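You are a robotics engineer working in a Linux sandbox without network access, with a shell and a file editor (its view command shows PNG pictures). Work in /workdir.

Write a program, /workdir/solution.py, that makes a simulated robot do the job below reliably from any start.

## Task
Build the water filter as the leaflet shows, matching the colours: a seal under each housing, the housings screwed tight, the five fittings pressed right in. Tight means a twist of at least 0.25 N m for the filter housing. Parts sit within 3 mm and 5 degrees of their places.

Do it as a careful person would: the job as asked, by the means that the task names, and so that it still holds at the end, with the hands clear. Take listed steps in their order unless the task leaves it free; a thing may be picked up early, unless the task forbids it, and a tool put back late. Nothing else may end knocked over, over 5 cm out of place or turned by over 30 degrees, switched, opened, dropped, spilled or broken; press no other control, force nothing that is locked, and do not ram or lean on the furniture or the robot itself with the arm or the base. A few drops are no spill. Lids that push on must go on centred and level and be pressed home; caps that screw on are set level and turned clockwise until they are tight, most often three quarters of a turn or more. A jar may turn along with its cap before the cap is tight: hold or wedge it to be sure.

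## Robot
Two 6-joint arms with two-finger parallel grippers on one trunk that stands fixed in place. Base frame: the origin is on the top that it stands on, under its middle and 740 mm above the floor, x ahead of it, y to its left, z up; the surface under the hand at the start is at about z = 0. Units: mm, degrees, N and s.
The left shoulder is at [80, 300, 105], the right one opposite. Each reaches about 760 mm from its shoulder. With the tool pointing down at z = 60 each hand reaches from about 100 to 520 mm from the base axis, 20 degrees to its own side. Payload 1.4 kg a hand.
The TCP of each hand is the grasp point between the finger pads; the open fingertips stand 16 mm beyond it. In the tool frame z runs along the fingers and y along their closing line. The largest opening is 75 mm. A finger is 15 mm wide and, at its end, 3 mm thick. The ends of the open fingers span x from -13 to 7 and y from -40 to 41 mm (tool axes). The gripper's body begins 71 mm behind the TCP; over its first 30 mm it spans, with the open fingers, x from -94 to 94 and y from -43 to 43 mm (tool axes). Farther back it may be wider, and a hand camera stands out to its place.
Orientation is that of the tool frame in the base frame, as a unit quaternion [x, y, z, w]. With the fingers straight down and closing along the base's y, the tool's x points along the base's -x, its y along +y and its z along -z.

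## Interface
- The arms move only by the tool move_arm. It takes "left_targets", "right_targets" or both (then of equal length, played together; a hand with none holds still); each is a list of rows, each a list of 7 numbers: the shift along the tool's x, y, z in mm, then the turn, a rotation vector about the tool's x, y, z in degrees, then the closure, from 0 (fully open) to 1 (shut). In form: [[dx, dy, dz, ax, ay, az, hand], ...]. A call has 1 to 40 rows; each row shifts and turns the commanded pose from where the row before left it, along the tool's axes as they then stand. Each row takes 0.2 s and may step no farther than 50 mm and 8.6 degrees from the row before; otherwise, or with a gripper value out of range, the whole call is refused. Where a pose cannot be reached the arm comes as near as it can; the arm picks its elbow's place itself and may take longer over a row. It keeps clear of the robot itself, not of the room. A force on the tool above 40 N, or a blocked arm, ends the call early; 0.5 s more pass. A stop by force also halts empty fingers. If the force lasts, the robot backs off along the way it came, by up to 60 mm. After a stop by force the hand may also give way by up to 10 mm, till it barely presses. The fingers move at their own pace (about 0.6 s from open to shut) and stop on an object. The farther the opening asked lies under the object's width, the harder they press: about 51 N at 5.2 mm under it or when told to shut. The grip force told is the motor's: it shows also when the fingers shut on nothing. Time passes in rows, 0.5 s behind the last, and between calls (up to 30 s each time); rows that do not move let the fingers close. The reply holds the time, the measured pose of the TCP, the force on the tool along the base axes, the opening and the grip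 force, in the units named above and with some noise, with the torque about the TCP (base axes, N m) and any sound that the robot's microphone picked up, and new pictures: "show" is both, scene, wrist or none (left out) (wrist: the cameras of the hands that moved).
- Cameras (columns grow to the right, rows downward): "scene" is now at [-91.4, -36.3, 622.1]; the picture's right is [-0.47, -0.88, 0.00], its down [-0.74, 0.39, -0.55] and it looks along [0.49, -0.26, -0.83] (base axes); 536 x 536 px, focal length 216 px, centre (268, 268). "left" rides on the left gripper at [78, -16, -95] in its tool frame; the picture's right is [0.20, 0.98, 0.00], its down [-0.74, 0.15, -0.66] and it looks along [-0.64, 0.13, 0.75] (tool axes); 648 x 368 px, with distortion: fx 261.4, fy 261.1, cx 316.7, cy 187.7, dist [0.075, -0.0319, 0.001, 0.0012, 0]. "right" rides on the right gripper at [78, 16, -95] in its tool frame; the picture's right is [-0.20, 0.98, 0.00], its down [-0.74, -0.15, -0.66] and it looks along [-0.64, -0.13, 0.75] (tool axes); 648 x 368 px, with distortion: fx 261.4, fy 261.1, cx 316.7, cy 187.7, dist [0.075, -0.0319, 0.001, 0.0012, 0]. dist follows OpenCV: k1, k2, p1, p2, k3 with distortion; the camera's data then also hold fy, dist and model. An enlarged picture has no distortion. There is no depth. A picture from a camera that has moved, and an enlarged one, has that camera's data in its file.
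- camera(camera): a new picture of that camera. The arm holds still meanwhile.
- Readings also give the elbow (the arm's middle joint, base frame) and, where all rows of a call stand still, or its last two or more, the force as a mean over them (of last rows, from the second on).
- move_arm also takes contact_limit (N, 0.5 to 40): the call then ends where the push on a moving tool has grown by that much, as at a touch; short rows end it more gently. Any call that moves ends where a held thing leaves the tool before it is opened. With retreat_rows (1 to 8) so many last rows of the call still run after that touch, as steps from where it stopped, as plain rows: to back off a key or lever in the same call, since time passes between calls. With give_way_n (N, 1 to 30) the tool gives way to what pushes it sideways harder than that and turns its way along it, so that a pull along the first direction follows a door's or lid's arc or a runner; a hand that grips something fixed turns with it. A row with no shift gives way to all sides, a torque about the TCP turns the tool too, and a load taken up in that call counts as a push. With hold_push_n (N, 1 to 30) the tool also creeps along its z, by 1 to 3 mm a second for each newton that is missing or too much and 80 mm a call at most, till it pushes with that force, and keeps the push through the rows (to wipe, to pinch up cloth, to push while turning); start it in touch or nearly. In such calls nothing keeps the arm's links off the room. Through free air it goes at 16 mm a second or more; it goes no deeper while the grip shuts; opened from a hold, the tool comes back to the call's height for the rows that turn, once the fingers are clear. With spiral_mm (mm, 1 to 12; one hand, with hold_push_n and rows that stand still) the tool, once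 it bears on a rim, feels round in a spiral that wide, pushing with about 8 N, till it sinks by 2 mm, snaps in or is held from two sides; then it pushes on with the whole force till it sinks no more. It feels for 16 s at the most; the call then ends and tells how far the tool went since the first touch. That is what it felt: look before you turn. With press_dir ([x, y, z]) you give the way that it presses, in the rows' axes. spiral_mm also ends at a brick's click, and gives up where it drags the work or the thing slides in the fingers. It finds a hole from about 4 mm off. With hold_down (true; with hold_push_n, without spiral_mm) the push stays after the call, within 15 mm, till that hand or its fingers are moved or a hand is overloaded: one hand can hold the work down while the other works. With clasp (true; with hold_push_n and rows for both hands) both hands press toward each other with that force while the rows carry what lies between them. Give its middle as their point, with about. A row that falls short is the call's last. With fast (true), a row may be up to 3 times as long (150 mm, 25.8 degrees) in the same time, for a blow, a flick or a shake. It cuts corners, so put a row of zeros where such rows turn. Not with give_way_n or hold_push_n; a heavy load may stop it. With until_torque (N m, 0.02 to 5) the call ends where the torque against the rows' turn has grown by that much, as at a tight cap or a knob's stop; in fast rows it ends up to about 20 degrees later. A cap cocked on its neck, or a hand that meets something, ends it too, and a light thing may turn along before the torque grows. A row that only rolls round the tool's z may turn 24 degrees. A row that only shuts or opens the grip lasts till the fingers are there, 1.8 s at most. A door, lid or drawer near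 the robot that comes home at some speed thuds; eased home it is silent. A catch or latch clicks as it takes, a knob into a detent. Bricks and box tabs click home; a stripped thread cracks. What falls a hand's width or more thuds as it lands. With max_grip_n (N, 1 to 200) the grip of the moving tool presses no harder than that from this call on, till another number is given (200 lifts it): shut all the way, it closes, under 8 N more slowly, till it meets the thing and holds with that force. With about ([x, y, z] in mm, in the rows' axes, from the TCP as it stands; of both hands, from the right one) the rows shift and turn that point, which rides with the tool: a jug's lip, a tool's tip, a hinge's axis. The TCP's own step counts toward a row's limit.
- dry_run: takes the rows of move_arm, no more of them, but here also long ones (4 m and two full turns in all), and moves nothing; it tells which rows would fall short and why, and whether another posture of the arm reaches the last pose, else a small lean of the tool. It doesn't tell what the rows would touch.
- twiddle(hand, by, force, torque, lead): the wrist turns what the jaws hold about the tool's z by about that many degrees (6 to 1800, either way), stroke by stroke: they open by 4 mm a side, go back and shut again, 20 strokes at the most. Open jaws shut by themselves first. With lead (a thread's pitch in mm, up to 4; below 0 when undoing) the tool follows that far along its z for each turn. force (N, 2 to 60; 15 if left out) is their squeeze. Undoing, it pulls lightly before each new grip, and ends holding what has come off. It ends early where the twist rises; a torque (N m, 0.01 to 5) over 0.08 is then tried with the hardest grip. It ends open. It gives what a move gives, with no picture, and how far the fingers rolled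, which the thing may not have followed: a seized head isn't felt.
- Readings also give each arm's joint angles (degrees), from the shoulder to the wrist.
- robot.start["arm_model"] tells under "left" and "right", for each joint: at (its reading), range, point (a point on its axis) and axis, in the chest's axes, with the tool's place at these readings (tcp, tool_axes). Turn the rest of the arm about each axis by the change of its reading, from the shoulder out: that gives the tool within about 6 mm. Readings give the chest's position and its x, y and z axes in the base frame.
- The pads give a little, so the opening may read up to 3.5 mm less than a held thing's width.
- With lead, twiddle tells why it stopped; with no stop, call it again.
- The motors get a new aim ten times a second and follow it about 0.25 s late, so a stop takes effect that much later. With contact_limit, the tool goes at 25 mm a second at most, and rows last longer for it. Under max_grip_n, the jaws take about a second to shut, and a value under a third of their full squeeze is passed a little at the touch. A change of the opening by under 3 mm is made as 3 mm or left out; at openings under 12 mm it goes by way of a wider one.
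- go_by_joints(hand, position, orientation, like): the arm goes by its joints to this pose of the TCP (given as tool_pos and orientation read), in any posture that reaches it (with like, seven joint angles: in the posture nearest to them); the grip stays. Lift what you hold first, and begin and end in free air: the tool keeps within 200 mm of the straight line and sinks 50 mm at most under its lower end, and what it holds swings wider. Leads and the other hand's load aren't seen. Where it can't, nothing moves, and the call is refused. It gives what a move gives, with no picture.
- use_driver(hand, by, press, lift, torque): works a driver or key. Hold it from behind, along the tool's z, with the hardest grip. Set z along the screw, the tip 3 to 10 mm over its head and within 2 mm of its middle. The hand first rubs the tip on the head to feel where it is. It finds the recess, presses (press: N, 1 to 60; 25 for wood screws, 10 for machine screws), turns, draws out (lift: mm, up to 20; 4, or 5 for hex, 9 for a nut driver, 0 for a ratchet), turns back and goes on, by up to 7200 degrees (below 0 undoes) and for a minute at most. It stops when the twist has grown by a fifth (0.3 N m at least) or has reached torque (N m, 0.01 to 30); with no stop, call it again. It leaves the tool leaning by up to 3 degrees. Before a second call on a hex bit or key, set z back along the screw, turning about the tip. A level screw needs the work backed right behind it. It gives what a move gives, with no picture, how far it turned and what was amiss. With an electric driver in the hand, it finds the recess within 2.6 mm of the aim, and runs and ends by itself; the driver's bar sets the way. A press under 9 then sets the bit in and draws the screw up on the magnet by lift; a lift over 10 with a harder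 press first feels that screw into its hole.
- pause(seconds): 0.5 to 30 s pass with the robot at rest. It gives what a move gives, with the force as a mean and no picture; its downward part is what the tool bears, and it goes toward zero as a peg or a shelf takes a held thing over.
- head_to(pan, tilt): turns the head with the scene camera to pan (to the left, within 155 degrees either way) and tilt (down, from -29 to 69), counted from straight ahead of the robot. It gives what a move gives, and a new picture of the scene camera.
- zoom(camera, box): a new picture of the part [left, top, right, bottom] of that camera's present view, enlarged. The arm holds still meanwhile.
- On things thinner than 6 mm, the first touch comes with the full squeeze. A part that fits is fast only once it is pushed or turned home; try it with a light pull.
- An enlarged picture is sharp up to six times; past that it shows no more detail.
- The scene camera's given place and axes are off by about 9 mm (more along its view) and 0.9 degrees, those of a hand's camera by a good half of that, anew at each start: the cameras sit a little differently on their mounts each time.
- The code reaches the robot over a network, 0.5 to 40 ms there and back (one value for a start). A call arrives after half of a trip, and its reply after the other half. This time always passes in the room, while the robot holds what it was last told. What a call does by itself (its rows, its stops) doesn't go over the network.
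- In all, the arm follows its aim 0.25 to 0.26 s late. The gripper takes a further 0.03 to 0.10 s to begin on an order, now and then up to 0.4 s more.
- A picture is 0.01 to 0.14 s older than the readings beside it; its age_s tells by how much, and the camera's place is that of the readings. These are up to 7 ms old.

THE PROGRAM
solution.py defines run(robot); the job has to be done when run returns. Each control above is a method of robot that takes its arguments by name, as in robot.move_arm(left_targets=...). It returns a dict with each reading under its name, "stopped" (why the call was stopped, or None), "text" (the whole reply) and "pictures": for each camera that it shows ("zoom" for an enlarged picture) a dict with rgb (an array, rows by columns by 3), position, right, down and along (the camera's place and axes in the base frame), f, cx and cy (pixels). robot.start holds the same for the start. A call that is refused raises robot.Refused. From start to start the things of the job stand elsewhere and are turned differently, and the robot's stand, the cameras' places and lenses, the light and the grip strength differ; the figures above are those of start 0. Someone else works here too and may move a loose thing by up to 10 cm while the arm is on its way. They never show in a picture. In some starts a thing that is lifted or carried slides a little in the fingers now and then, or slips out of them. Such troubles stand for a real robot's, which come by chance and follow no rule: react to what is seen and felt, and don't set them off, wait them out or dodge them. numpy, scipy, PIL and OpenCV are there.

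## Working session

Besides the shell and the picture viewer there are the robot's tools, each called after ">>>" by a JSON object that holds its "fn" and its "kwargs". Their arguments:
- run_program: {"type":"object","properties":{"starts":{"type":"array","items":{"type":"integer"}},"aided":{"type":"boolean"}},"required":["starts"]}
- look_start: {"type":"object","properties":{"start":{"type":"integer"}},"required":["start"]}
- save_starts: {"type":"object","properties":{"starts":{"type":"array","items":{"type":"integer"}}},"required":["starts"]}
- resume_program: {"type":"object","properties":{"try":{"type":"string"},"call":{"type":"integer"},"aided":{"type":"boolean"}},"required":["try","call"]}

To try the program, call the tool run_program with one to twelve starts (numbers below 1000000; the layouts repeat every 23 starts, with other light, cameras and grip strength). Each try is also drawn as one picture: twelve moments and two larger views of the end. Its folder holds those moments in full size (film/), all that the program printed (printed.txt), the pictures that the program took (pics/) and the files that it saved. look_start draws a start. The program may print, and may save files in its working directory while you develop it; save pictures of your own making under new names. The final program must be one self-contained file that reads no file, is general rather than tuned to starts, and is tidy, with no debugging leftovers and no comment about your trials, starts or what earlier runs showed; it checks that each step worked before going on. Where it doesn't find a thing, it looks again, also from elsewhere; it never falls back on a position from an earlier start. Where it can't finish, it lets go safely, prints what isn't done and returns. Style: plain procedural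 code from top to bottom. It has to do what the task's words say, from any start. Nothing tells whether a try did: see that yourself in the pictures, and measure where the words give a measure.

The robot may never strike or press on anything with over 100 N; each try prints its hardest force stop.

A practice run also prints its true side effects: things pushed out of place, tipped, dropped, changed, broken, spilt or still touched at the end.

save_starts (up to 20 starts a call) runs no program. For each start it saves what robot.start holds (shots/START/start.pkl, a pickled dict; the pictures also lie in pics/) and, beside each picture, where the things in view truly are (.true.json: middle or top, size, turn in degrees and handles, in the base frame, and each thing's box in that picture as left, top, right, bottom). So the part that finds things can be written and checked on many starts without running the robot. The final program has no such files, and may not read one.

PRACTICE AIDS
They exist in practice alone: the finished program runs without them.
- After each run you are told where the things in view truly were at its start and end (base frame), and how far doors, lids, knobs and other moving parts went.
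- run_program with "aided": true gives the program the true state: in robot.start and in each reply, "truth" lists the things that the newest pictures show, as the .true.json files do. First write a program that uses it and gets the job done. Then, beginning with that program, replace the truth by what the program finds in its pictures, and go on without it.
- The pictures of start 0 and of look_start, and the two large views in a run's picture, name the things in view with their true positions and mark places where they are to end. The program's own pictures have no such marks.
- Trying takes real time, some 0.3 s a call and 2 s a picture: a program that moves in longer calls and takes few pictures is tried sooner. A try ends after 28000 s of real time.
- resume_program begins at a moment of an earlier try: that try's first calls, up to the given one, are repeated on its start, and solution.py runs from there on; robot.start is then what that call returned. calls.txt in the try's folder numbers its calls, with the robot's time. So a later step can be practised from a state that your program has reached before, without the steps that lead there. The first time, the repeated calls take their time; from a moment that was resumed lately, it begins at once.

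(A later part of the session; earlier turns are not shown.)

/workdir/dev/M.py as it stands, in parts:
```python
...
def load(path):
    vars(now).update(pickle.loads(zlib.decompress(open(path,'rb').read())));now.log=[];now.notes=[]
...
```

```bash
cd /workdir && cat src/i_grasps.py src/k_handling.py
```

```text
# ---------------------------------------------------------------- choosing how to hold a thing

SPINS = turn(2, np.arange(24) * 15 * DEG)
LIFT = 25
RELAY_COST, HANGING_COST = 3.5, 30
TIGHTEST = np.array([-4, -2, -9, 3])  # the least gaps, and room at the joints, that are considered at all


def own_gap(kind, tools, balls):
    centres = balls[:, :3] @ np.swapaxes(tools[..., :3, :3], -1, -2) + tools[..., None, :3, 3]
    return np.min([(distance(solid, centres) - balls[:, 3]).min(-1) for solid in SHAPES[kind]['solids']], 0)


def ways_off(kind, G, width, opening, cost):
    """A grip with each way in which the hand can come off the thing: straight back, or sideways if that is shorter."""
    found, steps = [], np.arange(20, 105, 5)[:, None]
    for way in ((0, 0, -1), (-.94, 0, -.34), (.94, 0, -.34)):
        clear = own_gap(kind, G @ shift(*(steps * way).T), hand_balls('right', width / 2)) > 3
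        far = steps[clear.argmax() if clear.any() else -1] + 8
        if not found or far < size(found[0].back) - 10 and own_gap(kind, G @ shift(*far * way / 2), hand_balls('right', opening)) > 3:
            found.append(SimpleNamespace(tool=G, width=width, opening=opening, cost=cost + .5 * bool(found),
                                         back=far * way, odd=False))
        if size(found[0].back) < 55:
            break
    return found


def all_grasps(kind, grips):
    """The grips in which the open hand is clear of the thing and only the fingertips touch it when they close."""
    def fits(G, width, opening):
        backs = hand_balls('right', width)
        return own_gap(kind, G, hand_balls('right', min(opening + 3, 75))) > 3.5 and own_gap(kind, G, backs[backs[:, 2] < -15]) > -1

    return np.array([grasp for G, width, opening, cost in grips if kind == 'seal' or fits(G, width, opening)
                     for grasp in ways_off(kind, G, width, opening, cost)])


GRASPS = {kind: all_grasps(kind, m['grips']) for kind, m in SHAPES.items() if m['grips']}


def hands():
    return [hand for hand, arm in now.arms.items() if arm.usable]


def lowest(tools, balls):
    return (tools[..., 2, :3] @ balls[:, :3].T + tools[..., 2, 3:] - balls[:, 3]).min(-1)


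def rate(hand, tools, backs, balls, rise, solids, slack=0):
    """What it costs to have the tool at these poses, to rise from there and to back off; inf where it cannot.

    With slack, poses that fail by less than that many mm or degrees get a cost too.
    """
    cost, heights = np.full(len(tools), np.inf), lowest(tools, balls)
    ok = np.nonzero(heights > -1)[0]
    if len(ok):
        ok = ok[inverse(hand, tools[ok])[1] > (3 - slack) * DEG]
    if not len(ok):
        return cost
    tools, backs = tools[ok], backs[ok]
    poses = [tools] + [tools @ shift(*backs.T * part) for part in (1, .5) if backs.any()]
    q, room = inverse(hand, np.stack(poses + [raised(tools, rise / part) for part in (1, 2) if rise > 50 * (part - 1)]))
    gap = np.c_[np.full((len(ok), 3), 99.), room.min(0) / DEG]
    for postures in q:
        left = (gap > TIGHTEST - slack).all(1)
        if left.any():
            gap[left, :3] = np.minimum(gap[left, :3], clearance(hand, postures[left], balls, solids))
    view = np.arcsin(tools[:, 2, :3] @ unit(now.arms[hand].eye[:3, 3])) / DEG
    tips, rest, _, room = gap.T
    short = np.c_[(9 - tips) / 4, (1 - tips) * 1.5, (18 - rest) / 5, 4 - rest, (14 - room) / 8, 4 - room, (36 - view) / 20,
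                  (1 - heights[ok]) * 1.5]
    cost[ok] = np.where((gap > TIGHTEST - slack).all(1), (np.maximum(short, 0) ** 2).sum(1), np.inf)
    for T in (T for who, T in now.failures if who == hand):
        askew = 3 - (tools[:, :3, :3] * T[:3, :3]).sum((1, 2))
        cost[ok] += 3 * np.exp(-(size(tools[:, :3, 3] - T[:3, 3]) / 150) ** 2 - askew / (20 * DEG) ** 2)
    return cost


def rate_holds(hand, thing, poses, grasps, rise, spare=99, slack=0):
    """The cost of holding a thing at each of the poses by each of the grasps (the last axis)."""
    cost, solids = np.full(poses.shape[:-2] + (len(grasps),), np.inf), obstacles(hand, [thing])
    openings = np.array([min(grasp.width + spare, grasp.opening) for grasp in grasps])
    for opening in np.unique(openings):
        some, balls = np.nonzero(openings == opening)[0], hand_balls(hand, opening)
        tools = poses[..., None, :, :] @ np.array([grasps[k].tool for k in some])
        backs = np.resize([grasps[k].back for k in some], tools.shape[:-2] + (3,))
        balls = balls[balls[:, 2] < 8] if thing.kind == 'seal' and not grasps[some[0]].odd else balls
        rated = rate(hand, tools.reshape(-1, 4, 4), backs.reshape(-1, 3), balls, rise, solids, slack)
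        cost[..., some] = rated.reshape(tools.shape[:-2])
    return cost


def spun(kind, poses):
    """The poses, each turned about the thing's axis in all the ways that make no difference."""
    return poses[..., None, :, :] @ (SPINS if SHAPES[kind]['round'] else SPINS[:1])


def rate_picks(hand, thing, poses, grasps, slack=0):
    return rate_holds(hand, thing, spun(thing.kind, poses), grasps, LIFT, slack=slack) + [grasp.cost for grasp in grasps]


def headroom(grasp):
    """How far the shut fingers stay above the socket's rim when a fitting is home."""
    balls = hand_balls('right', grasp.width)
    centres = apply(grasp.tool, balls[:, :3])
    return (centres[:, 2] - balls[:, 3] - 15)[size(centres[:, :2]) - balls[:, 3] < 12].min(initial=9)


def rate_pushes(hand, poses, grasps, force=36):
    """The cost of pushing on a fitting at each of the poses by each of the grasps; over 20 where it is of no use."""
    q = inverse(hand, poses[..., None, :, :] @ np.array([grasp.tool for grasp in grasps]))[0]
    beyond = force * spring(hand, q, poses[..., None, :3, 3])
    ahead = size((forward(hand, q + beyond) - forward(hand, q))[..., :3, 3])
    refused = (leeway(hand, q + beyond) < 8) | (inverse(hand, forward(hand, q + beyond))[1] < 0) | (ahead > 140)
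    low = np.maximum(min(force, 36) / 4 - 5 - np.array([headroom(grasp) for grasp in grasps]), 0)
    return (size(beyond[..., 3:]) / (14 * DEG)) ** 2 + (ahead / 120) ** 2 + (low / 1.5) ** 2 + 20 * refused


def rate_view(kind, camera):
    """What it costs that a camera at this pose from a held thing misses the seat, cannot tell the tilt or is too close."""
    _, down, along = apply(inv(camera), (0, 0, -10))
    head_on = {'housing': 55 - size(camera[:2, 3]), 'spout': (36 if camera[1, 3] > 0 else 50) - abs(camera[0, 3])}.get(kind, 0)
    close = 34 - size(SHAPES[kind]['dots'] - camera[:3, 3]).min()
    return min(max(-down / max(along, 1) - .4, 0) / .1, 5) ** 2 + (max(head_on, 0) / 12) ** 2 + (max(close, 0) / 4) ** 2


def rate_seats(hand, thing, seat, grasps):
    """The cost of each spin (rows) and grasp at the seat; a thing that is not round has to be turned right afterwards."""
    m, poses = SHAPES[thing.kind], raised(now.base @ seat.pose, seat.short) @ SPINS
    cost = rate_holds(hand, thing, poses, grasps, seat.rise - seat.short, 9)
    if thing.kind in SOCKETS:
        cost += np.minimum(rate_pushes(hand, poses, grasps) / 2, 5) + rate_pushes(hand, poses, grasps, seat.push)
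    cost += [rate_view(thing.kind, grasp.tool @ now.arms[hand].eye) for grasp in grasps]
    if not m['round']:
        top = m['dots'][m['dots'][:, 2] > 24]
        gap = gaps(np.swapaxes(poses[:, :3, :3] @ top.T, 1, 2) + poses[:, None, :3, 3], np.ones(len(top)), obstacles(hand, [thing]))
        angle = abs(untwist(SPINS)[:, 5])
        cost += np.where(gap.min(1) > 6, 2.5 * (angle > 0) + angle, np.inf)[:, None]
    return cost


def cheapest(cost, count):
    order = np.argsort(cost)[:count]
    return order[np.isfinite(cost[order])]


def widest(kind):
    """The largest opening with which the fingers take a thing by one of its parts only."""
    return {'seal': 24, 'spout': 39}.get(kind, 75)


def straddled(kind, local, margin):
    """The leftmost and rightmost of a thing's points that lie between the fingers, taken as larger by a margin."""
    local = local.astype('f')
    points = SHAPES[kind]['fine'].astype('f') @ np.swapaxes(local[:, :3, :3], 1, 2) + local[:, None, :3, 3]
    x, y, z = np.moveaxis(points, -1, 0)
    inside = ((x < 7 + margin) & (x > np.interp(z, FINGER_Z, FINGER_BACK) - margin) & (z < 16 + 1.5 * margin)
              & (abs(y) < widest(kind) / 2 + 10))
    heights = [np.where(inside, side * y, -99) for side in (-1, 1)]
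    weights = [np.exp((height - height.max(1, keepdims=True)) / .7) for height in heights]
    return [np.einsum('ij,ijk->ik', weight, points) / weight.sum(1)[:, None] * inside.any(1)[:, None] for weight in weights]


def odd_grasps(hand, thing):
    """Grasps at any angle, on any part of a thing, that get it out of a narrow place; found by trying and improving."""
    kind, solids, pose = thing.kind, obstacles(hand, [thing]), thing.pose
    points = apply(pose, SHAPES[kind]['fine'])
    count, back = min(5000, 2400000 // len(points)), np.array([0, 0, -40])
    yaw, roll, pitch = RNG.uniform(-1, 1, (3, count)) * np.radians([[180], [40], [65]])
    tools = (shift(*(RNG.choice(points, count) + RNG.normal(0, 3, (count, 3))).T)
             @ turn(2, yaw) @ turn(0, roll) @ turn(1, np.pi + pitch) @ shift(0, 0, -11))
    usual = (spun(kind, pose)[:, None] @ [grasp.tool for grasp in GRASPS[kind]]).reshape(-1, 4, 4)
    tools = np.r_[tools, RNG.permutation(usual[usual[:, 2, 2] < -.4])[:count // 2]]
    play = RNG.uniform(-1, 1, (len(tools), 2)) * [4, 3]  # of the opening and of the hand's place across the thing
    for spread in (.16, .13, .1, .08, .06, .05, .04, .03, .02, .015, 0):
        left, right = (end[:, 1] for end in straddled(kind, inv(tools) @ pose, 2))
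        tools = tools @ shift(0, (left + right) / 2 + play[:, 1], 0)
        openings = np.clip((right - left + 14 + play[:, 0]) // 3 * 3, 15, widest(kind))
        cost = np.zeros(len(tools))
        for opening in np.unique(openings):
            some, balls = openings == opening, np.r_[hand_balls(hand, opening), BETWEEN]
            tools[some] = raised(tools[some], np.maximum(1 - lowest(tools[some], balls), 0))
            cost[some] = rate(hand, tools[some], np.resize(back, (some.sum(), 3)), balls, LIFT, solids, 400 * max(spread - .015, 0))
        local = inv(tools) @ pose
        (left, right), (one, other) = (straddled(kind, local, margin) for margin in (2, -3.3))
        width, own = other[:, 1] - one[:, 1], 10
        for fault in (np.maximum(6 - openings / 2 - left[:, 1], 0) / 1.5, np.maximum(6 - openings / 2 + right[:, 1], 0) / 1.5,
                      (right[:, 1] - left[:, 1] - width) / .5, size((other - one)[:, ::2]) / np.maximum(width, 10) / .2,
                      (one + other)[:, 1] / 6, 2 * np.maximum((4 if kind == 'seal' else 8) - width, 0),
                      np.maximum(8 - own_gap(kind, inv(local), PALM), 0) / 2, size(local[:, :3] @ (*SHAPES[kind]['centre'], 1)) / 40):
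            own = own + fault ** 2
        ranked = cheapest(cost + own, len(cost))
        _, first = np.unique(np.round(local[ranked, :3, :3] * 1.2).reshape(-1, 9), axis=0, return_index=True)
        best = ranked[np.union1d(np.arange(len(ranked))[:8], np.sort(first)[:20])].repeat(24)
        if not len(best):
            return []
        jog = RNG.normal(0, spread, (len(best), 8)) * [20, 0, 15, 1, 1.5, 2, 10, 8] * (np.arange(len(best)) % 24 > 0)[:, None]
        tools, play = tools[best] @ twist(jog[:, :6]), play[best] + jog[:, 6:]
    return [SimpleNamespace(tool=inv(local[k]), width=width[k], opening=openings[k], cost=own[k], back=back, odd=True)
            for k in ranked[np.sort(first)[:5]] if own[k] < 70]


def free_places(thing, rest, count):
    """Poses in which a thing can rest like this on the table, with room all round."""
    m, poses = SHAPES[thing.kind], turn(2, RNG.uniform(0, 2 * np.pi, 12 * count)) @ rest
    poses[:, :2, 3] += RNG.uniform((110, -560), (560, 240), (12 * count, 2)) - poses[:, :2, :3] @ m['centre']
    dots = np.swapaxes(poses[:, :3, :3] @ m['dots'].T, 1, 2) + poses[:, None, :3, 3]
    return poses[gaps(dots, np.full(len(m['dots']), 6.), obstacles('right', [thing])).min(1) > ROOMY - 1][:count]


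def hanging(kind, grasp):
    """The pose over the table from which a thing in this grasp best falls into a handy rest, after what that costs."""
    m, (roll, pitch) = SHAPES[kind], np.mgrid[-50:51:10, -50:51:10].reshape(2, -1) * DEG
    tools = turn(0, roll) @ turn(1, np.pi + pitch)
    poses = tools @ inv(grasp.tool)
    foot = (poses[:, 2, :3] @ m['corners'].T).min(1) + poses[:, 2, 3]
    drop = np.maximum(foot + 2 - lowest(tools, hand_balls('right', grasp.opening)), 0)
    askew = np.arccos(np.clip(spun(kind, m['rests'])[..., 2, :3] @ poses[:, 2, :3].T, -1, 1)).min(1)
    unhandy = ((askew / (25 * DEG)) ** 2 + 6 * (np.arange(len(askew)) > 1)[:, None]).min(0)
    cost = unhandy + (drop / 10) ** 2 + 2 * (roll ** 2 + pitch ** 2)
    return cost.min(), raised(poses, drop - foot)[cost.argmin()]


def plan_relay(thing, seat, options, enough, rests):
    """Of options (hand, grasps, their costs): the best way to lay a thing down where it can be taken to its seat."""
    grasps, best = GRASPS[thing.kind], None
    seats = {hand: rate_seats(hand, thing, seat, grasps).min(0) for hand in hands()}
    for batch in range(12):
        rest = rests[batch % len(rests)]
        above = [lowest(spun(thing.kind, rest) @ grasp.tool, hand_balls('right', grasp.opening)).max() > .5 for grasp in grasps]
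        places = free_places(thing, rest, 70)
        there = [rate_holds(hand, thing, spun(thing.kind, raised(places, 2)), held, LIFT, 9) + cost for hand, held, cost in options]
        ok = cheapest(np.min([cost.min((1, 2)) for cost in there], 0), 40)
        onward = np.full(len(ok), 40.) + abs(places[ok, 1, 3] - now.base[1, 3]) / 50
        for hand, at_seat in seats.items():
            some = cheapest(np.where(above, at_seat + [grasp.cost for grasp in grasps] + 2 * RNG.random(len(grasps)), np.inf), 16)
            if len(some) and len(ok):
                cost = rate_picks(hand, thing, places[ok], grasps[some]) + at_seat[some] + thing.trouble[hand]
                onward = np.minimum(onward, cost.min((1, 2)))
        for (hand, held, _), cost in zip(options, there):
            source = now.arms[hand].tool if thing.pose is None else thing.pose
            way = size(places[ok, :2, 3] - source[:2, 3])[:, None, None] / [80 if grasp.odd else 400 for grasp in held]
            wobbly = thing.kind in SOCKETS and rest[2, 2] > .9
            total = cost[ok] + onward[:, None, None] + way + RELAY_COST * (1 + thing.relays) + 3 * wobbly
            if total.min(initial=np.inf) < (best.cost if best else np.inf):
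                k, spin, g = np.unravel_index(total.argmin(), total.shape)
                place = spun(thing.kind, places[ok[k]])[spin]
                best = SimpleNamespace(cost=total.min(), thing=thing, hand=hand, grasp=held[g], place=place)
        if best and batch and best.cost < enough + RELAY_COST * thing.relays + min(cost.min() for cost in seats.values()) + batch / 2:
            break
    return best


def in_rack(thing):
    return thing.kind == 'spout' and thing.pose[2, 2] > .9 and bool(things_of('rack'))


def plan_fetch(things, seat):
    """The best thing, hand and grasp for a seat, going there at once or by way of a place on the table."""
    grasps, plans, options = GRASPS[things[0].kind], [], {}
    seats = {hand: rate_seats(hand, things[0], seat, grasps).min(0) for hand in hands()}
    for k, thing in enumerate(things):
        picks = {hand: rate_picks(hand, thing, thing.pose, grasps).min(0) + thing.trouble[hand] for hand in hands()}
        cramped = min(cost.min() for cost in picks.values()) > 18 and not in_rack(thing)
        for hand, cost in picks.items():
            plans += [SimpleNamespace(cost=(cost + seats[hand])[g], thing=thing, hand=hand, grasp=grasps[g], place=None)
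                      for g in cheapest(cost + seats[hand], 1)]
            some = np.r_[grasps[cheapest(cost + RNG.random(len(cost)), 14)], odd_grasps(hand, thing) if cramped else []]
            if len(some):
                options.setdefault(k, []).append((hand, some, rate_picks(hand, thing, thing.pose, some).min(0) + thing.trouble[hand]))
    for k, choice in options.items():
        thing, least = things[k], min(cost.min() for _, _, cost in choice) + RELAY_COST + 2
        if all(plan.cost > least + RELAY_COST * thing.relays + min(cost.min() for cost in seats.values()) for plan in plans):
            plans += filter(None, [plan_relay(thing, seat, choice, least, SHAPES[thing.kind]['rests'][:2])])
            for hand, some, costs in choice:
                for grasp, cost in zip(some, costs + HANGING_COST + 2 * RELAY_COST * thing.relays):
                    more, place = hanging(thing.kind, grasp)
                    if cost < np.inf:
                        plans.append(SimpleNamespace(cost=cost + more, thing=thing, hand=hand, grasp=grasp, place=place))
    return min(plans, key=lambda plan: plan.cost, default=None)


# ---------------------------------------------------------------- picking things up and laying them down

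GRIP_FORCE = {'seal': 14, 'yellow': 30, 'black': 30, 'orange': 30, 'housing': 40}


def reach(plan, leniency):
    """Brings the open hand in front of the thing and looks at it; gives the tool's pose for the grip, if that still suits."""
    hand, thing, grasp = plan.hand, plan.thing, plan.grasp
    cost = rate_picks(hand, thing, thing.pose, [grasp])[:, 0]
    tool = spun(thing.kind, thing.pose)[cost.argmin()] @ grasp.tool
    approach = inverse(hand, tool @ shift(*grasp.back))[0]
    travel(hand, approach, grasp.opening)
    if not relocate(hand, thing) or now.stale or thing.doubtful:
        return None
    tools = spun(thing.kind, thing.pose) @ grasp.tool
    change = size(untwist(inv(tool) @ tools) * [1, 1, 1, 35, 35, 35])
    again = np.where(change < 15, rate_picks(hand, thing, thing.pose, [grasp], 3)[:, 0], np.inf)
    again[change < 2.5] = cost.min()
    if again.min() > 1.3 * cost.min() + leniency:
        return None
    if size(now.arms[hand].q - approach) > .1:
        travel(hand, inverse(hand, tools[again.argmin()] @ shift(*grasp.back))[0])
    tool = tools[again.argmin()]
    return raised(tool, thing.error + max(.5 - lowest(tool, hand_balls(hand, grasp.opening)), 0) * (thing.kind != 'seal'))


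def draw_out(hand):
    """Draws the spout out of the rack, leaning it to the rack's middle so that it does not jam; tells whether the rack stayed."""
    arm, rack = now.arms[hand], things_of('rack')[0]
    start, (foot, axis) = arm.tool, (arm.tool @ arm.in_hand)[:3, [3, 2]].T
    for lean in (4.5, 8, 2, 11):
        tilt = np.cross(axis, UP + lean * DEG * unit((rack.pose[:3, 3] - foot) * [1, 1, 0]))
        tool = shift(*foot) @ twist([0, 0, 0, *tilt]) @ shift(*-foot) @ start
        drive(hand, line(hand, raised(tool, 3)), 4)
        drive(hand, line(hand, raised(tool, LIFT)), 6)
        p = observe(hand, rack)
        _, T = max((settle('rack', raised(rack.pose, height), p, [12, 8, 5, 3, 2, 1], (15, 15, play, play / 2, play / 2, 8))
                    for height, play in ((0, 1), (0, 10), (18, 10))), key=lambda fit: fit[0])
        print('  drawn', len(now.log), lean, f'{_:.2f}', apply(T, (*RACK_HOLES[0][:2], 0)))  #dbg
        if apply(T, (*RACK_HOLES[0][:2], 0))[2] < 10:
            return True
        drive(hand, line(hand, start), 6)
    return False


def lift(hand, tool):
    """Lifts the gripped thing, and puts it back if something heavy comes with it; tells whether it came alone."""
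    drive(hand, line(hand, raised(tool, LIFT)), 10)
    alone = now.arms[hand].force[2] > -9
    if not alone:
        drive(hand, line(hand, tool), 8)
    return alone


def advance(hand, tool):
    drive(hand, line(hand, tool), 8, still=2)
    if short_of(hand, tool) > 2.8 and learn_sag(hand, inverse(hand, tool)[0], .6):
        drive(hand, line(hand, tool), 8, still=2)


def pick(plan, tool):
    """Grips the thing, lifts it and checks that it came along."""
    hand, thing, grasp = plan.hand, plan.thing, plan.grasp
    arm = now.arms[hand]
    thing.trouble[hand] += 2
    pinpoint(hand, tool @ shift(*grasp.back * .8), tool, (0, 0, 0), 1.5)
    attempt(advance, hand, tool)
    print('  at', len(now.log), (inv(tool) @ arm.tool)[:3, 3], arm.force)  #dbg
    if arm.lost or short_of(hand, tool) > (15 if grasp.odd and size(arm.force) < 7 else 7):
        print(f'Something is in the way to the {thing.kind}')
    else:
        if thing.kind == 'seal' and not grasp.odd:
            drive(hand, line(hand, raised(tool, -2.5)), 5, press=3.5 * (thing.pose[2, 2] > .985), still=2)
        grip(hand, 0, GRIP_FORCE.get(thing.kind, 55))
    print('  grip', len(now.log), arm.opening, grasp.width, (inv(tool) @ arm.tool)[:3, 3], arm.force)  #dbg
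    as_planned = abs(arm.opening - grasp.width) < 7
    if arm.closure < 1 or arm.opening < 3 or not (as_planned or grasp.odd):
        grip(hand, grasp.opening)
        drive(hand, line(hand, tool @ shift(*grasp.back)), 12)
        require(False, f'the fingers missed the {thing.kind}')
    in_hand = twist(untwist(inv(arm.tool) @ tool) * [1, 0, 1, 0, 1, 0]) @ inv(grasp.tool)
    arm.held, arm.in_hand, arm.grasp, arm.width = thing, in_hand, grasp, arm.opening if as_planned else np.inf
    arm.doubts = 2 if grasp.odd else -2 * (thing.kind == 'spout')
    racked, source, thing.pose = in_rack(thing), thing.pose, None
    if not (draw_out(hand) if racked else lift(hand, tool)):
        let_go(hand)
        require(False, f'the {thing.kind} is stuck')
    if not observe(hand)['held']:
        if arm.opening > 3:
            drive(hand, line(hand, tool), 8)
            let_go(hand)
        arm.held, thing.pose = None, source
        relocate(hand, thing)
        require(False, f'the {thing.kind} did not come along')
    arm.width = arm.opening
    thing.trouble[hand] -= 2


def check_hold(hand):
    """Notices a thing that has left the fingers."""
    arm = now.arms[hand]
    thing = arm.held
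    if not observe(hand)['held']:
        forget(thing, arm.tool[:3, 3] * [1, 1, 0])
        arm.held = None
        require(False, f'the {thing.kind} has slipped out')


def present_grasp(hand):
    arm = now.arms[hand]
    return SimpleNamespace(**dict(vars(arm.grasp), tool=inv(arm.in_hand), width=max(arm.opening, 4.7)))


def let_go(hand):
    """Opens the fingers as far as there is room, and backs off."""
    arm = now.arms[hand]
    thing, tool, solids = arm.held, arm.tool, obstacles(hand)
    thing.pose, arm.held = tool @ arm.in_hand, None
    openings = np.minimum(max(arm.opening, 5) + np.array([11, 16, 21]), 75)
    roomy = [opening for opening in openings if clearance(hand, arm.q[None], hand_balls(hand, opening), solids).min() > 5]
    grip(hand, max(roomy, default=openings[0]))
    drive(hand, line(hand, tool @ shift(*arm.grasp.back)), 10)
    return thing


def lay_down(hand, seat):
    """Lays the held thing where it can be gripped anew for its seat; failing that, as it hangs from the fingers."""
    arm = now.arms[hand]
    kind, options = arm.held.kind, [(hand, [present_grasp(hand)], np.zeros(1))]
    plan = plan_relay(arm.held, seat, options, RELAY_COST + 2, SHAPES[kind]['rests'][:2])
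    if not plan or plan.cost > 2 * HANGING_COST:
        plan = plan_relay(arm.held, seat, options, 50, [hanging(kind, present_grasp(hand))[1]]) or plan
    require(plan, f'there is no room to lay the {kind} down')
    print('  LAY', len(now.log), f'{plan.cost:.1f}', plan.place[:3, 3], plan.place[:3, 2])  #dbg
    travel(hand, inverse(hand, raised(plan.place, LIFT) @ inv(arm.in_hand))[0])
    check_hold(hand)
    tool = plan.place @ inv(arm.in_hand)
    room = min(apply(plan.place, SHAPES[kind]['corners'])[:, 2].min() + 1.5, lowest(tool, hand_balls(hand, arm.grasp.opening)) - .5)
    drive(hand, line(hand, raised(tool, -room)), 7, still=2)
    thing = let_go(hand)
    thing.pose, thing.relays = plan.place, thing.relays + 1
    relocate(hand, thing)


def on_base(thing):
    return (abs(apply(inv(now.base), middle(thing))[:2]) < (135, 68)).all()


def fetch(kind, seat):
    """Picks up a loose thing of this kind, one that has dropped onto the base or else the handiest; gives the plan for it."""
    for leniency in (4, 8, 14, 22, 32, 45):
        review(overview(picture(order('camera', camera='scene')['pictures']['scene'], 'scene')))
        if now.stale:
            rescan()
            search(5)
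        if all(thing.seat for thing in things_of(kind)):
            search(12)
        for thing in things_of(kind):
            if thing.doubtful:
                look_into(thing)
        loose = [thing for thing in things_of(kind) if not thing.seat]
        require(not seat.thing, f'the {kind} has dropped into its seat')
        require(loose, f'no {kind} is to be found')
        plan = plan_fetch([thing for thing in loose if on_base(thing)] or loose, seat)
        require(plan, f'the {kind} cannot be reached')
        print('PLAN', len(now.log), kind, f'{plan.cost:.1f}', plan.hand, middle(plan.thing), 'relay' * (plan.place is not None), 'odd' * plan.grasp.odd, inv(plan.grasp.tool)[:3, 2], inv(plan.grasp.tool)[:3, 3], plan.grasp.back)  #dbg
        tool = reach(plan, leniency)
        if tool is not None:
            pick(plan, tool)
            return plan
    require(False, f'the {kind} does not keep still')
```

```bash
cd /workdir && cat src/z_run.py dev/M.py dev/resume.py; tail -n 70 runs/066_start109/trace.txt | cut -c1-220
```

```text
# ---------------------------------------------------------------- the job

def recover():
    """Notes the approach that failed, gets both hands clear and finds out whether they still hold anything."""
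    now.failures.append(now.goal)
    for hand, arm in now.arms.items():
        if size(arm.q - PARK) > .15:
            if arm.held:
                attempt(check_hold, hand)
            elif arm.closure == 1:
                attempt(grip, hand, min(arm.opening + 12, 75))
            attempt(withdraw, hand)


def complete(seat):
    """Does what is left to do at a seat."""
    if not seat.sits:
        mount(seat)
    if seat.kind == 'housing' and not seat.tight:
        tighten(seat)
    if seat.kind in SOCKETS and not seat.snapped:
        press(seat)
    if not SHAPES[seat.kind]['round']:
        align(seat)


def plan_job():
    """The seats in the leaflet's order; of the necks, the one farthest from the arms comes first."""
    necks = sorted(NECKS, key=lambda colour: -min(size((now.base @ NECKS[colour])[:2, 3] - (60, y)) for y in (-300, 300)))
    fittings = [seat_for(kind, SOCKETS[kind][1]) for kind in ('bung', 'gauge', 'elbow', 'spout', 'knob')]
    now.seats = [seat_for(kind or colour, colour) for kind in ('seal', None, 'housing') for colour in necks] + fittings
    now.seats += [seat for seat in fittings if not SHAPES[seat.kind]['round']]  # a last look at which way they point


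def build():
    """Goes through the seats in their order, starting over at a seat after each setback."""
    while now.seats:
        setbacks = 0
        while not attempt(complete, now.seats[0]):
            recover()
            setbacks += 1
            require(len(now.log) < 1600, 'too long')  #dbg
            require(setbacks < 20, f'giving up on the {now.seats[0].kind}')
        seat = now.seats[0]  #dbg
        now.seats, now.failures = now.seats[1:], []
        checkpoint('done ' + seat.kind)  #dbg


def prepare():
    """Finds the things and where the hands truly are, and lists the seats."""
    survey()
    calibrate()
    search(8)
    plan_job()
    checkpoint('prepared')  #dbg


def run(robot):
    cv2.setNumThreads(1)
    wake(robot)
    if attempt(prepare):
        attempt(build)
        for name in dict.fromkeys(f'the {seat.kind} at the {seat.colour} seat' for seat in now.seats):
            print('Not done:', name)
    else:
        print('Not done: nothing has been built')
    if holder():
        attempt(lay_down, holder(), now.seats[0])
    for hand in SIDE:
        attempt(park, hand)
import sys,zlib,traceback,glob,pickle,time,json;sys.path.insert(0,'/workdir')
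for _f in sorted(glob.glob('/workdir/'+__import__('os').environ.get('SRC','src')+'/*.py')): exec(compile(open(_f).read(),_f,'exec'))
from mont import mont
np.set_printoptions(precision=2,suppress=True,linewidth=200)
def runlog(d): return pickle.load(open(d+'/log.pkl','rb'))
def runpic(d,L,i,cam):
    p=dict(L[i][2]['pictures'][cam]);f=f'{d}/pics/{i:03d}_{cam}.png';p['rgb']=cv2.imread(f)[...,::-1].copy();return p
def old_survey(d):
    L=runlog(d);sc=runpic(d,L,2,'scene');n=[i for i,l in enumerate(L) if l[0]=='camera'][0]
    big=cv2.resize(sc['rgb'],None,fx=4,fy=4,interpolation=cv2.INTER_CUBIC)
    for i in range(3,n):
        u,v=L[i][1]['box'][:2];t=runpic(d,L,i,'zoom')['rgb'];o=big[4*v:4*v+536,4*u:4*u+536];o[:]=np.clip(t*(o.mean((0,1))/t.mean((0,1))),0,255)
    b=np.array([L[i][1]['box'] for i in range(3,n)])*4;u,v=b[:,:2].min(0);U,V=b[:,2:].max(0)
    return dict(sc,rgb=big[v:V,u:U].copy(),f=sc['f']*4,cx=sc['cx']*4-u,cy=sc['cy']*4-v),L[n][2]['truth']
SURV=sorted(glob.glob('/workdir/runs/00[89]_start*'))
KIND={'filter base':'base','seal ring':'seal','sediment cartridge':'yellow','carbon cartridge':'black','resin cartridge':'orange','filter housing':'housing','inlet elbow':'elbow','pressure gauge':'gauge','drain bung':'bung','tap knob':'knob','swan spout':'spout'}
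def show(p,g=1.4): return np.clip(p['image'][...,::-1]*g,0,255).astype(np.uint8)
def paint(im,p,m,Tc,col=(0,255,255),z=1,screens=()):
    c=outline(m,Tc,p,600)
    for u in (pixel(p,apply(Tc,c['points']))+.5)*z-.5: cv2.circle(im,tuple(np.round(u).astype(int).tolist()),1 if z>1 else 0,col,-1)
def crop(p,m,Tc,n=260,screens=(),pad=1.4):
    uv=pixel(p,apply(Tc,m['faces'].reshape(-1,3)));w=min(np.ptp(uv,axis=0).max()*pad,700);c=(uv.min(0)+uv.max(0))/2;z=n/w
    A=np.array([[z,0,n/2-z*c[0]],[0,z,n/2-z*c[1]]]);im=cv2.warpAffine(show(p),A,(n,n),flags=cv2.INTER_CUBIC)
    for u in pixel(p,apply(Tc,outline(m,Tc,p,150)['points'])): cv2.circle(im,tuple(np.round(A@np.r_[u,1]).astype(int).tolist()),1,(0,255,255),-1)
    return im
PAL=np.array([(150,120,90),(255,255,255),(0,0,0),(0,0,220),(0,130,255),(0,230,230),(90,150,190),(0,170,0),(255,50,0),(255,200,120)],np.uint8)
def load(path):
    vars(now).update(pickle.loads(zlib.decompress(open(path,'rb').read())));now.log=[];now.notes=[]
def looks_of(run):
    d=glob.glob(f'/workdir/runs/{run}*')[0];log,notes=pickle.load(open(d+'/log.pkl','rb'))
    looks=[n for n in notes if n[0]=='look'];files=sorted(glob.glob(d+'/pics/*_right.png')+glob.glob(d+'/pics/*_left.png'),key=lambda f:int(f.split('/')[-1].split('_')[0]))[-len(looks):]
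    for n,fn in zip(looks,files):
        p=picture(dict(n[8],rgb=cv2.imread(fn)[...,::-1].copy()));p['screens'].append(screen(p,apply(inv(n[4]),hand_faces(n[5]))));p['pose']=n[3];p['n']=n[2];p['note']=n
        yield p
def sheet(ims,k):
    ims=list(ims);ims+=[ims[0]*0]*(-len(ims)%k);cv2.imwrite('/tmp/a.png',np.vstack([np.hstack(ims[i:i+k]) for i in range(0,len(ims),k)]))
def checkpoint(name=''): pass
def states(d): return sorted(glob.glob(d+'/state_*.pkl'),key=lambda f:int(f.split('_')[-1][:-4]))
def state_before(d,n):
    fs=states(d);ok=[f for f in fs if int(f.split('_')[-1][:-4])<=n];load(ok[-1] if ok else fs[0]);return (ok or fs)[-1 if ok else 0]
def at(run,n):
    d=glob.glob('/workdir/runs/'+run+'*')[0];f=state_before(d,n)
    log,notes=pickle.load(open(d+'/log.pkl','rb'))
    for l in log[max(0,n-40):n]:
        if l: take_readings(l[2])
    for t in now.things: vars(t).setdefault('doubtful',False);vars(t).setdefault('relays',0)
    for a in now.arms.values(): vars(a).setdefault('width',a.opening)
    vars(now).setdefault('failures',[]);now.log=[None]*n
    return f
def prepared_n(run):
    d=glob.glob('/workdir/runs/'+run+'*')[0]
    return [int(l.split()[1]) for l in open(d+'/trace.txt') if l.startswith('==') and 'prepared' in l][0]
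def at_clean(run,n):
    """the state before call n, with the room map as it was when the job was prepared"""
    at(run,prepared_n(run));map_room(now.scene);keep={k:getattr(now,k) for k in ('fields','unseen','wall','scene')}
    f=at(run,n);vars(now).update(keep);now.failures=[]
    for t in now.things: t.trouble=dict.fromkeys(SIDE,0)
    return f
def last_fit(run,n,kind):
    d=glob.glob('/workdir/runs/'+run+'*')[0];log,notes=pickle.load(open(d+'/log.pkl','rb'))
    f=[x for x in notes if x[0]=='fit' and x[2]==kind and x[1]<=n][-1];l=[x for x in notes if x[0]=='look' and x[2]==f[1]][0]
    return l[3]@f[3]
def tell(plan): 
    print('   plan',plan and (round(plan.cost,1),plan.hand,'relay'*(plan.place is not None),'odd'*plan.grasp.odd,inv(plan.grasp.tool)[:3,2],inv(plan.grasp.tool)[:3,3]))
def mounted_till(run,kind):
    """the prepared state with everything before this kind mounted; gives its seat"""
    at_clean(run,prepared_n(run));plan_job()
    for seat in now.seats:
        if seat.kind==kind: return seat
        loose=[t for t in things_of(seat.kind) if not t.seat]
        th=loose[0] if loose else SimpleNamespace(kind=seat.kind,trouble=dict.fromkeys(SIDE,0),doubtful=False,relays=0)
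        if not loose: now.things.append(th)
        th.seat=seat;seat.thing=th;th.pose=now.base@seat.pose@shift(0,0,5*(seat.kind=='housing'))
ALL=[d.split('/')[-1] for d in sorted(glob.glob('/workdir/runs/04[35]_*')) if any('prepared' in l for l in open(d+'/trace.txt'))]
def angle_between(a, b): return np.arccos(np.clip((a * b).sum(-1), -1, 1))
now.tints={};_picture=picture
def picture(raw,camera=None): return _picture(raw,camera or raw['rgb'].shape[0]==368 and ('l' if 0 else 'h'))
# usage: resume.py RUNFOLDER CALL [step] : builds a solution.py that goes on from a checkpoint
import sys,os,glob
d=glob.glob('/workdir/runs/'+sys.argv[1]+'*')[0] if not os.path.isdir('/workdir/runs/'+sys.argv[1]) else '/workdir/runs/'+sys.argv[1]
n=sys.argv[2];count=int(sys.argv[3]) if len(sys.argv)>3 else 99
open('/tmp/r.py','w').write(f'''
def go(robot):
    restore(robot,'{d}/state_{n}.pkl')
    del now.seats[{count}:]
    {sys.argv[4] if len(sys.argv)>4 else 'pass'}
    attempt(build)
    for seat in now.seats: print('Not done:',seat.kind)
    for hand in SIDE: attempt(park, hand)
def run(robot):
    quietly(lambda: go(robot))
''')
os.system('cd /workdir && python build.py /tmp/r.py')
print(os.path.basename(d),n)
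  measured 895 0.18 base 0.18 [ 0.   0.  11.8  0.1 -0.1 81.5] True
Setback: the spout is not to be seen
   at 895 ['complete', 'align']
  measured 896 0.18 base 0.17 [ 0.  -0.  11.2 -0.  -0.1 81.6] True
  travel 897 8.0 [ 2.9 -5.4  0.7]
  measured 898 0.28 base 0.20 [ -0.1   0.2   1.    0.5  -0.3 126.7] True
  measured 900 0.23 base 0.24 [ -0.    0.   11.6   0.2  -0.1 131.4] True
  travel 901 7.3 [ 2.5 -6.1  1.7]
  measured 902 0.22 base 0.21 [ -0.1  -0.   14.   -0.2   0.1 -56.4] True
Setback: the spout is not to be seen
   at 902 ['complete', 'align']
  measured 903 0.22 base 0.23 [-0.1 -0.1  5.4  0.   0.2 75.8] True
  travel 904 8.3 [ 2.1 -5.6  1.1]
  measured 905 0.52 base 0.38 [ 0.2 -0.7 -0.3 -1.6  1.1 98.4] True
STROKE 905 13.1 right [ 0.5  0.  -0.9] [-14.5   0.   33.1] [  0.  -29.7]
  travel 908 50.3 [  0.5 -10.5   9.4]
Setback: the right hand did not get to its place
   at 908 ['complete', 'align', 'close_in', 'travel']
  measured 911 0.22 base 0.23 [-0.1  0.3 10.   0.9 -0.3 80.1] False
  measured 913 0.16 base 0.25 [ 0.  -0.  -1.1 -0.1 -0.  17.8] True
  measured 915 0.20 base 0.22 [  0.    0.2   7.7   0.5   0.1 -13.9] True
  measured 917 0.22 base 0.17 [ 0.  -0.1  0.6 -0.4 -0.1 -1.2] True
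Setback: the spout is not to be seen
   at 917 ['complete', 'align']
  measured 918 0.17 base 0.25 [ 0.  -0.   5.4 -0.  -0.  55.9] True
  measured 920 0.20 base 0.30 [ 0.1  0.2 11.9  0.3 -0.4 70.8] True
  measured 922 0.23 base 0.20 [   0.2    0.1    0.4    0.7    0.3 -170.4] True
  measured 924 0.22 base 0.25 [ 0.1  0.4 -1.3  0.8 -0.8 71.6] True
Setback: the spout is not to be seen
   at 924 ['complete', 'align']
  measured 925 0.17 base 0.24 [ 0.  -0.   5.1 -0.1 -0.  68.9] True
  measured 927 0.24 base 0.16 [-0.1 -0.1 11.9 -0.2  0.3 16.8] True
  measured 930 0.16 base 0.19 [-0.1  0.1  6.8  0.2  0.2  6.5] True
  travel 931 7.4 [ 1.6 -5.4  2.5]
  measured 932 0.43 base 0.37 [ 0.   0.7 13.4  2.1 -1.5 67.5] True
Setback: the spout is not to be seen
   at 932 ['complete', 'align']
  measured 933 0.50 base 0.38 [-0.2  0.6 12.6  1.9 -0.9 69.7] True
STROKE 933 22.8 right [ 0.5  0.  -0.9] [-14.5   0.   33.1] [ 0.  -8.8]
  travel 935 64.8 [-4.9 -5.9 18.8]
Setback: the right hand did not get to its place
   at 935 ['complete', 'align', 'close_in', 'travel']
  measured 938 0.16 base 0.15 [ 0.  -0.1 -0.2 -0.3  0.  40. ] True
  measured 941 0.30 base 0.35 [  0.1  -0.3  14.2  -0.6   0.8 138.6] True
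  measured 943 0.17 base 0.17 [ -0.    0.1  11.4   0.2   0.1 -49.7] True
  travel 944 10.0 [ 0.2 -1.1 -0.4]
  measured 945 0.23 base 0.17 [-0.1 -0.2  6.7 -0.5  0.1  0.8] True
Setback: the spout is not to be seen
   at 945 ['complete', 'align']
  measured 946 0.21 base 0.19 [ 0.  -0.1  4.8 -0.2  0.  58.5] True
  travel 947 9.1 [ 1.8 -5.   0.9]
  measured 948 0.20 base 0.21 [ 0.  -0.  -1.6 -0.1 -0.1 -9.4] True
  measured 950 0.53 base 0.37 [ 0.4  0.1 15.7  1.8 -0.3 53.2] True
  measured 952 0.52 base 0.36 [-0.1 -0.3  4.9 -0.6  0.6 87.5] True
STROKE 952 13.6 right [ 0.5  0.  -0.9] [-14.5   0.   33.1] [  0.  -29.3]
  travel 954 56.4 [ -1.8 -10.5  14. ]
Setback: the right hand did not get to its place
   at 954 ['complete', 'align', 'close_in', 'travel']
  measured 956 0.24 base 0.13 [ 0.2  0.4  5.6  0.6 -1.3 78.8] False
  measured 959 0.17 base 0.29 [-0.   0.1 -0.3  0.2  0.   8. ] True
  measured 961 0.44 base 0.37 [ 0.9 -0.4 13.4 -0.5  0.2 46.6] True
  travel 962 9.9 [ 1.4 -6.1  2.4]
  measured 963 0.25 base 0.21 [  0.2  -0.3   6.4  -0.6  -0.6 -30.5] True
Setback: the spout is not to be seen
   at 963 ['complete', 'align']
Setback: giving up on the spout
   at 963 ['build']
Not done: the spout at the grey seat
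Not done: the knob at the green seat
Not done: the elbow at the blue seat
```

```bash
cd /workdir && awk '/SEAT .* spout/{f=1} f' runs/066_start109/trace.txt | head -50 | cut -c1-200; cat > /tmp/t.py <<'E'
exec(open('/workdir/dev/M.py').read())
d='/workdir/runs/066_start109'
log,notes=pickle.load(open(d+'/log.pkl','rb'))
for n in range(765,796):
    l=log[n-1]
    r=l[2]
    print(n,l[0],len(l[1].get('right_targets',l[1].get('left_targets',[]))),'R' if 'right_targets' in l[1] else 'L' if 'left_targets' in l[1] else '',r.get('right_tool_pos'),r.get('right_ft_force'),r.get('right_wrist_torque'),r.get('right_opening'),r.get('stopped'))
E
python /tmp/t.py; grep -n "spout" src/b_shapes.py
```

```text
SEAT 751 spout 12.6 165
== 751 held spout cpu 243 t 1682
  held 753 0.71 [-0.6 -0.2 -0.7] 0.9 8.1
  off 753 base 0.67 [ 0.8 -0.5  0.8] [-2.7 -1.4 27.6] [1.7 0.6] [ 0.4 -3.6  1. ]
  held 755 0.71 [-0.   0.1  0. ] 0.0 8.1
  off 755 base 0.66 [ 0.4 -1.   0.7] [ 0.2 -0.1 21.9] [0.9 0.1] [ 1.1 -0.2  1.6]
  held 759 0.72 [ 0.  -0.1 -0. ] 0.0 8.1
  off 759 base 0.62 [-1.1 -2.2 -1. ] [-0.2 -0.3  4.7] [0.2 0.2] [-1.6  0.7 12.1]
  push 760 16 False [-0.4  0.4 -2. ] [-0.4 -0.4 18.8]
  push 761 20 False [-1.8  0.7  1. ] [ 0.4  1.1 18. ]
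  push 762 25 True [-2.   1.2  1.5] [ 0.7  0.6 19.1]
  measured 766 0.64 base 0.48 [ -0.3  -0.2   0.2   1.2   0.8 164.1] False
  measured 768 0.61 base 0.69 [  0.1   0.2   0.3  -0.   -1.  162.5] True
== 768 mounted spout cpu 249 t 1722
  measured 769 0.60 base 0.69 [  0.1   0.2   0.5   0.1  -0.8 162.6] True
STROKE 769 5.9 right [-0.5  0.  -0.9] [96.7 -0.  97.4] [  0.  -86.5]
  measured 780 0.56 base 0.00 [-0.1 -0.2 -0.2 -0.4  0.5 77.8] False
  measured 782 0.49 base 0.68 [  0.   -0.   -1.5  -0.5   0.4 100.6] True
STROKE 782 12.1 right [ 0.5  0.  -0.9] [-14.5   0.   33.1] [  0.  -27.6]
  measured 792 0.15 base 0.24 [ 0.1  0.5 12.4  1.2 -0.6 33.2] False
  travel 794 7.1 [-0.1  2.7 -0.5]
  measured 795 0.20 base 0.22 [-0.   0.   5.8 -0.   0.  93.6] True
  measured 797 0.23 base 0.28 [ 0.  -0.1  1.1 -0.3  0.2 94.9] True
  drift 798 [-0.1 -2.   5.7 -2.4  0.1  0.2]
  measured 801 0.22 base 0.35 [ -0.    0.1  -1.4   0.1   0.1 -27.5] True
Setback: the spout is not to be seen
   at 801 ['complete', 'align']
  measured 802 0.18 base 0.34 [ 0.1 -0.2  5.2 -0.5  0.2 92.1] True
  measured 804 0.19 base 0.21 [-0.  -0.1 -0.3 -0.4  0.1 22.9] True
  travel 805 7.1 [ 1.4 -4.5  1.5]
  measured 806 0.22 base 0.24 [  0.1  -0.   -1.2  -0.1  -0.3 -15.1] True
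  measured 808 0.22 base 0.34 [  0.1  -0.1  12.4  -0.2  -0.2 -36.1] True
Setback: the spout is not to be seen
   at 808 ['complete', 'align']
  measured 809 0.20 base 0.28 [ 0.  -0.1  7.  -0.2  0.1 93.8] True
  measured 811 0.19 base 0.20 [-0.   0.2  1.1  0.4 -0.3 75.6] True
  travel 812 7.6 [  3.2 -10.5   2.3]
  measured 813 0.30 base 0.37 [  0.1   0.3  10.6  -0.5   0.3 100.6] True
  measured 815 0.31 base 0.35 [ -0.1   0.   -1.5   0.2  -0.1 105.4] True
Setback: the spout is not to be seen
   at 815 ['complete', 'align']
  measured 816 0.22 base 0.24 [ 0.  -0.   0.8 -0.1  0.  93.1] True
  travel 817 7.3 [-0.7 -0.1 -0.5]
  measured 818 0.58 base 0.43 [ 0.   0.2 -0.   0.4 -0.5 85.5] True
STROKE 818 14.0 right [ 0.6  0.  -0.8] [-18.6  -0.   30.2] [  0.  -19.1]
STOP 826 56.6, 52.2, 56.4]
right_elbow: [60.0, -290.1, 366.8]
right hand out of reach, approached as far as the arm can: row 1 (row 1: the arm can't take that pose from this posture; short by 0.0 mm and 7.0 degrees)
right joints allow a turn about the tool's  [0.4 0.3 0.4] [-93.   -6.4  50.9  59.7  36.4  58.1] [-2.1  0.1  1.7  3.1 -1.4  1.7]
Setback: the right arm could not reach a place
765 move_arm 11 R [165.7, -460.2, 95.5] [1.4, 0.6, -1.4] [-0.09, -0.02, -0.02] 29.3 None
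766 camera 0  None None None None None
767 move_arm 22 R [184.1, -399.0, 195.1] [0.8, -1.1, 1.8] [-0.07, 0.02, 0.01] 29.3 None
768 camera 0  None None None None None
769 camera 0  None None None None None
770 move_arm 1 R [184.1, -398.9, 195.0] [0.9, -0.9, 1.2] [-0.08, 0.02, 0.01] 33.1 None
771 move_arm 12 R [217.9, -446.7, 231.3] [1.8, 1.3, -0.1] [0.03, 0.08, -0.04] 33.1 None
772 move_arm 3 R [218.6, -447.3, 233.1] [0.8, -0.7, 0.9] [-0.02, 0.03, -0.01] 33.1 None
773 camera 0  None None None None None
774 move_arm 20 R [236.2, -451.7, 176.9] [0.6, -1.8, 0.8] [0.04, 0.0, 0.07] 33.1 None
775 move_arm 1 R [236.1, -451.8, 177.0] [0.5, -3.7, 2.9] [0.12, 0.12, 0.13] 8.7 None
776 move_arm 40 R [194.3, -475.2, 173.7] [-2.3, -1.3, 1.2] [0.04, -0.01, 0.2] 8.7 None
777 move_arm 1 R [194.2, -475.2, 173.7] [-2.1, -0.9, -0.5] [-0.02, 0.04, 0.19] 8.7 None
778 move_arm 1 R [192.9, -474.3, 171.7] [-1.7, 1.5, -3.0] [-0.04, -0.04, 0.0] 33.6 None
779 move_arm 12 R [190.1, -465.6, 221.2] [0.2, -1.9, -1.7] [0.0, -0.06, 0.05] 33.6 None
780 camera 0  None None None None None
781 move_arm 10 R [191.8, -396.9, 182.9] [1.3, -0.5, 0.9] [-0.02, -0.01, 0.0] 33.6 None
782 camera 0  None None None None None
783 move_arm 1 R [191.9, -396.7, 182.7] [1.0, -1.0, 1.6] [-0.03, -0.03, -0.03] 41.5 None
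784 move_arm 21 R [146.7, -467.0, 122.3] [0.0, 0.0, 0.1] [0.0, 0.03, 0.05] 41.5 None
785 move_arm 2 R [146.6, -467.6, 121.3] [0.0, -2.5, 0.8] [0.09, -0.02, 0.02] 41.5 None
786 camera 0  None None None None None
787 move_arm 26 R [187.5, -448.0, 66.2] [-2.2, -2.7, 0.7] [0.07, -0.13, -0.04] 41.5 None
788 move_arm 1 R [186.8, -446.9, 65.8] [-3.5, -3.6, 2.2] [0.06, -0.12, 0.01] 18.6 None
789 move_arm 27 R [183.8, -446.1, 70.2] [-3.9, -1.9, 3.4] [-0.01, 0.04, 0.14] 18.6 None
790 move_arm 1 R [184.0, -446.1, 70.1] [-0.8, -0.9, 1.5] [0.0, 0.04, 0.05] 42.6 None
791 move_arm 14 R [138.2, -419.9, 88.0] [4.3, 4.6, -15.5] [0.27, 0.0, 0.01] 42.3 None
792 camera 0  None None None None None
793 move_arm 38 R [304.9, -292.6, 538.8] [0.2, -0.1, -1.5] [0.05, 0.08, -0.01] 42.6 None
794 move_arm 24 L [304.6, -292.6, 539.3] [-0.7, -0.9, -1.9] [0.03, 0.06, 0.05] 42.6 None
795 camera 0  None None None None None
128:    [('elbow', 'blue', 5.05), ('gauge', 'black', 4.65), ('bung', 'red', 6.), ('knob', 'green', 3.75), ('spout', 'grey', 6.9)])}
188:    'spout': shape(
205:SHAPES['spout']['centre'] = np.array([0, 0, 25.])
```

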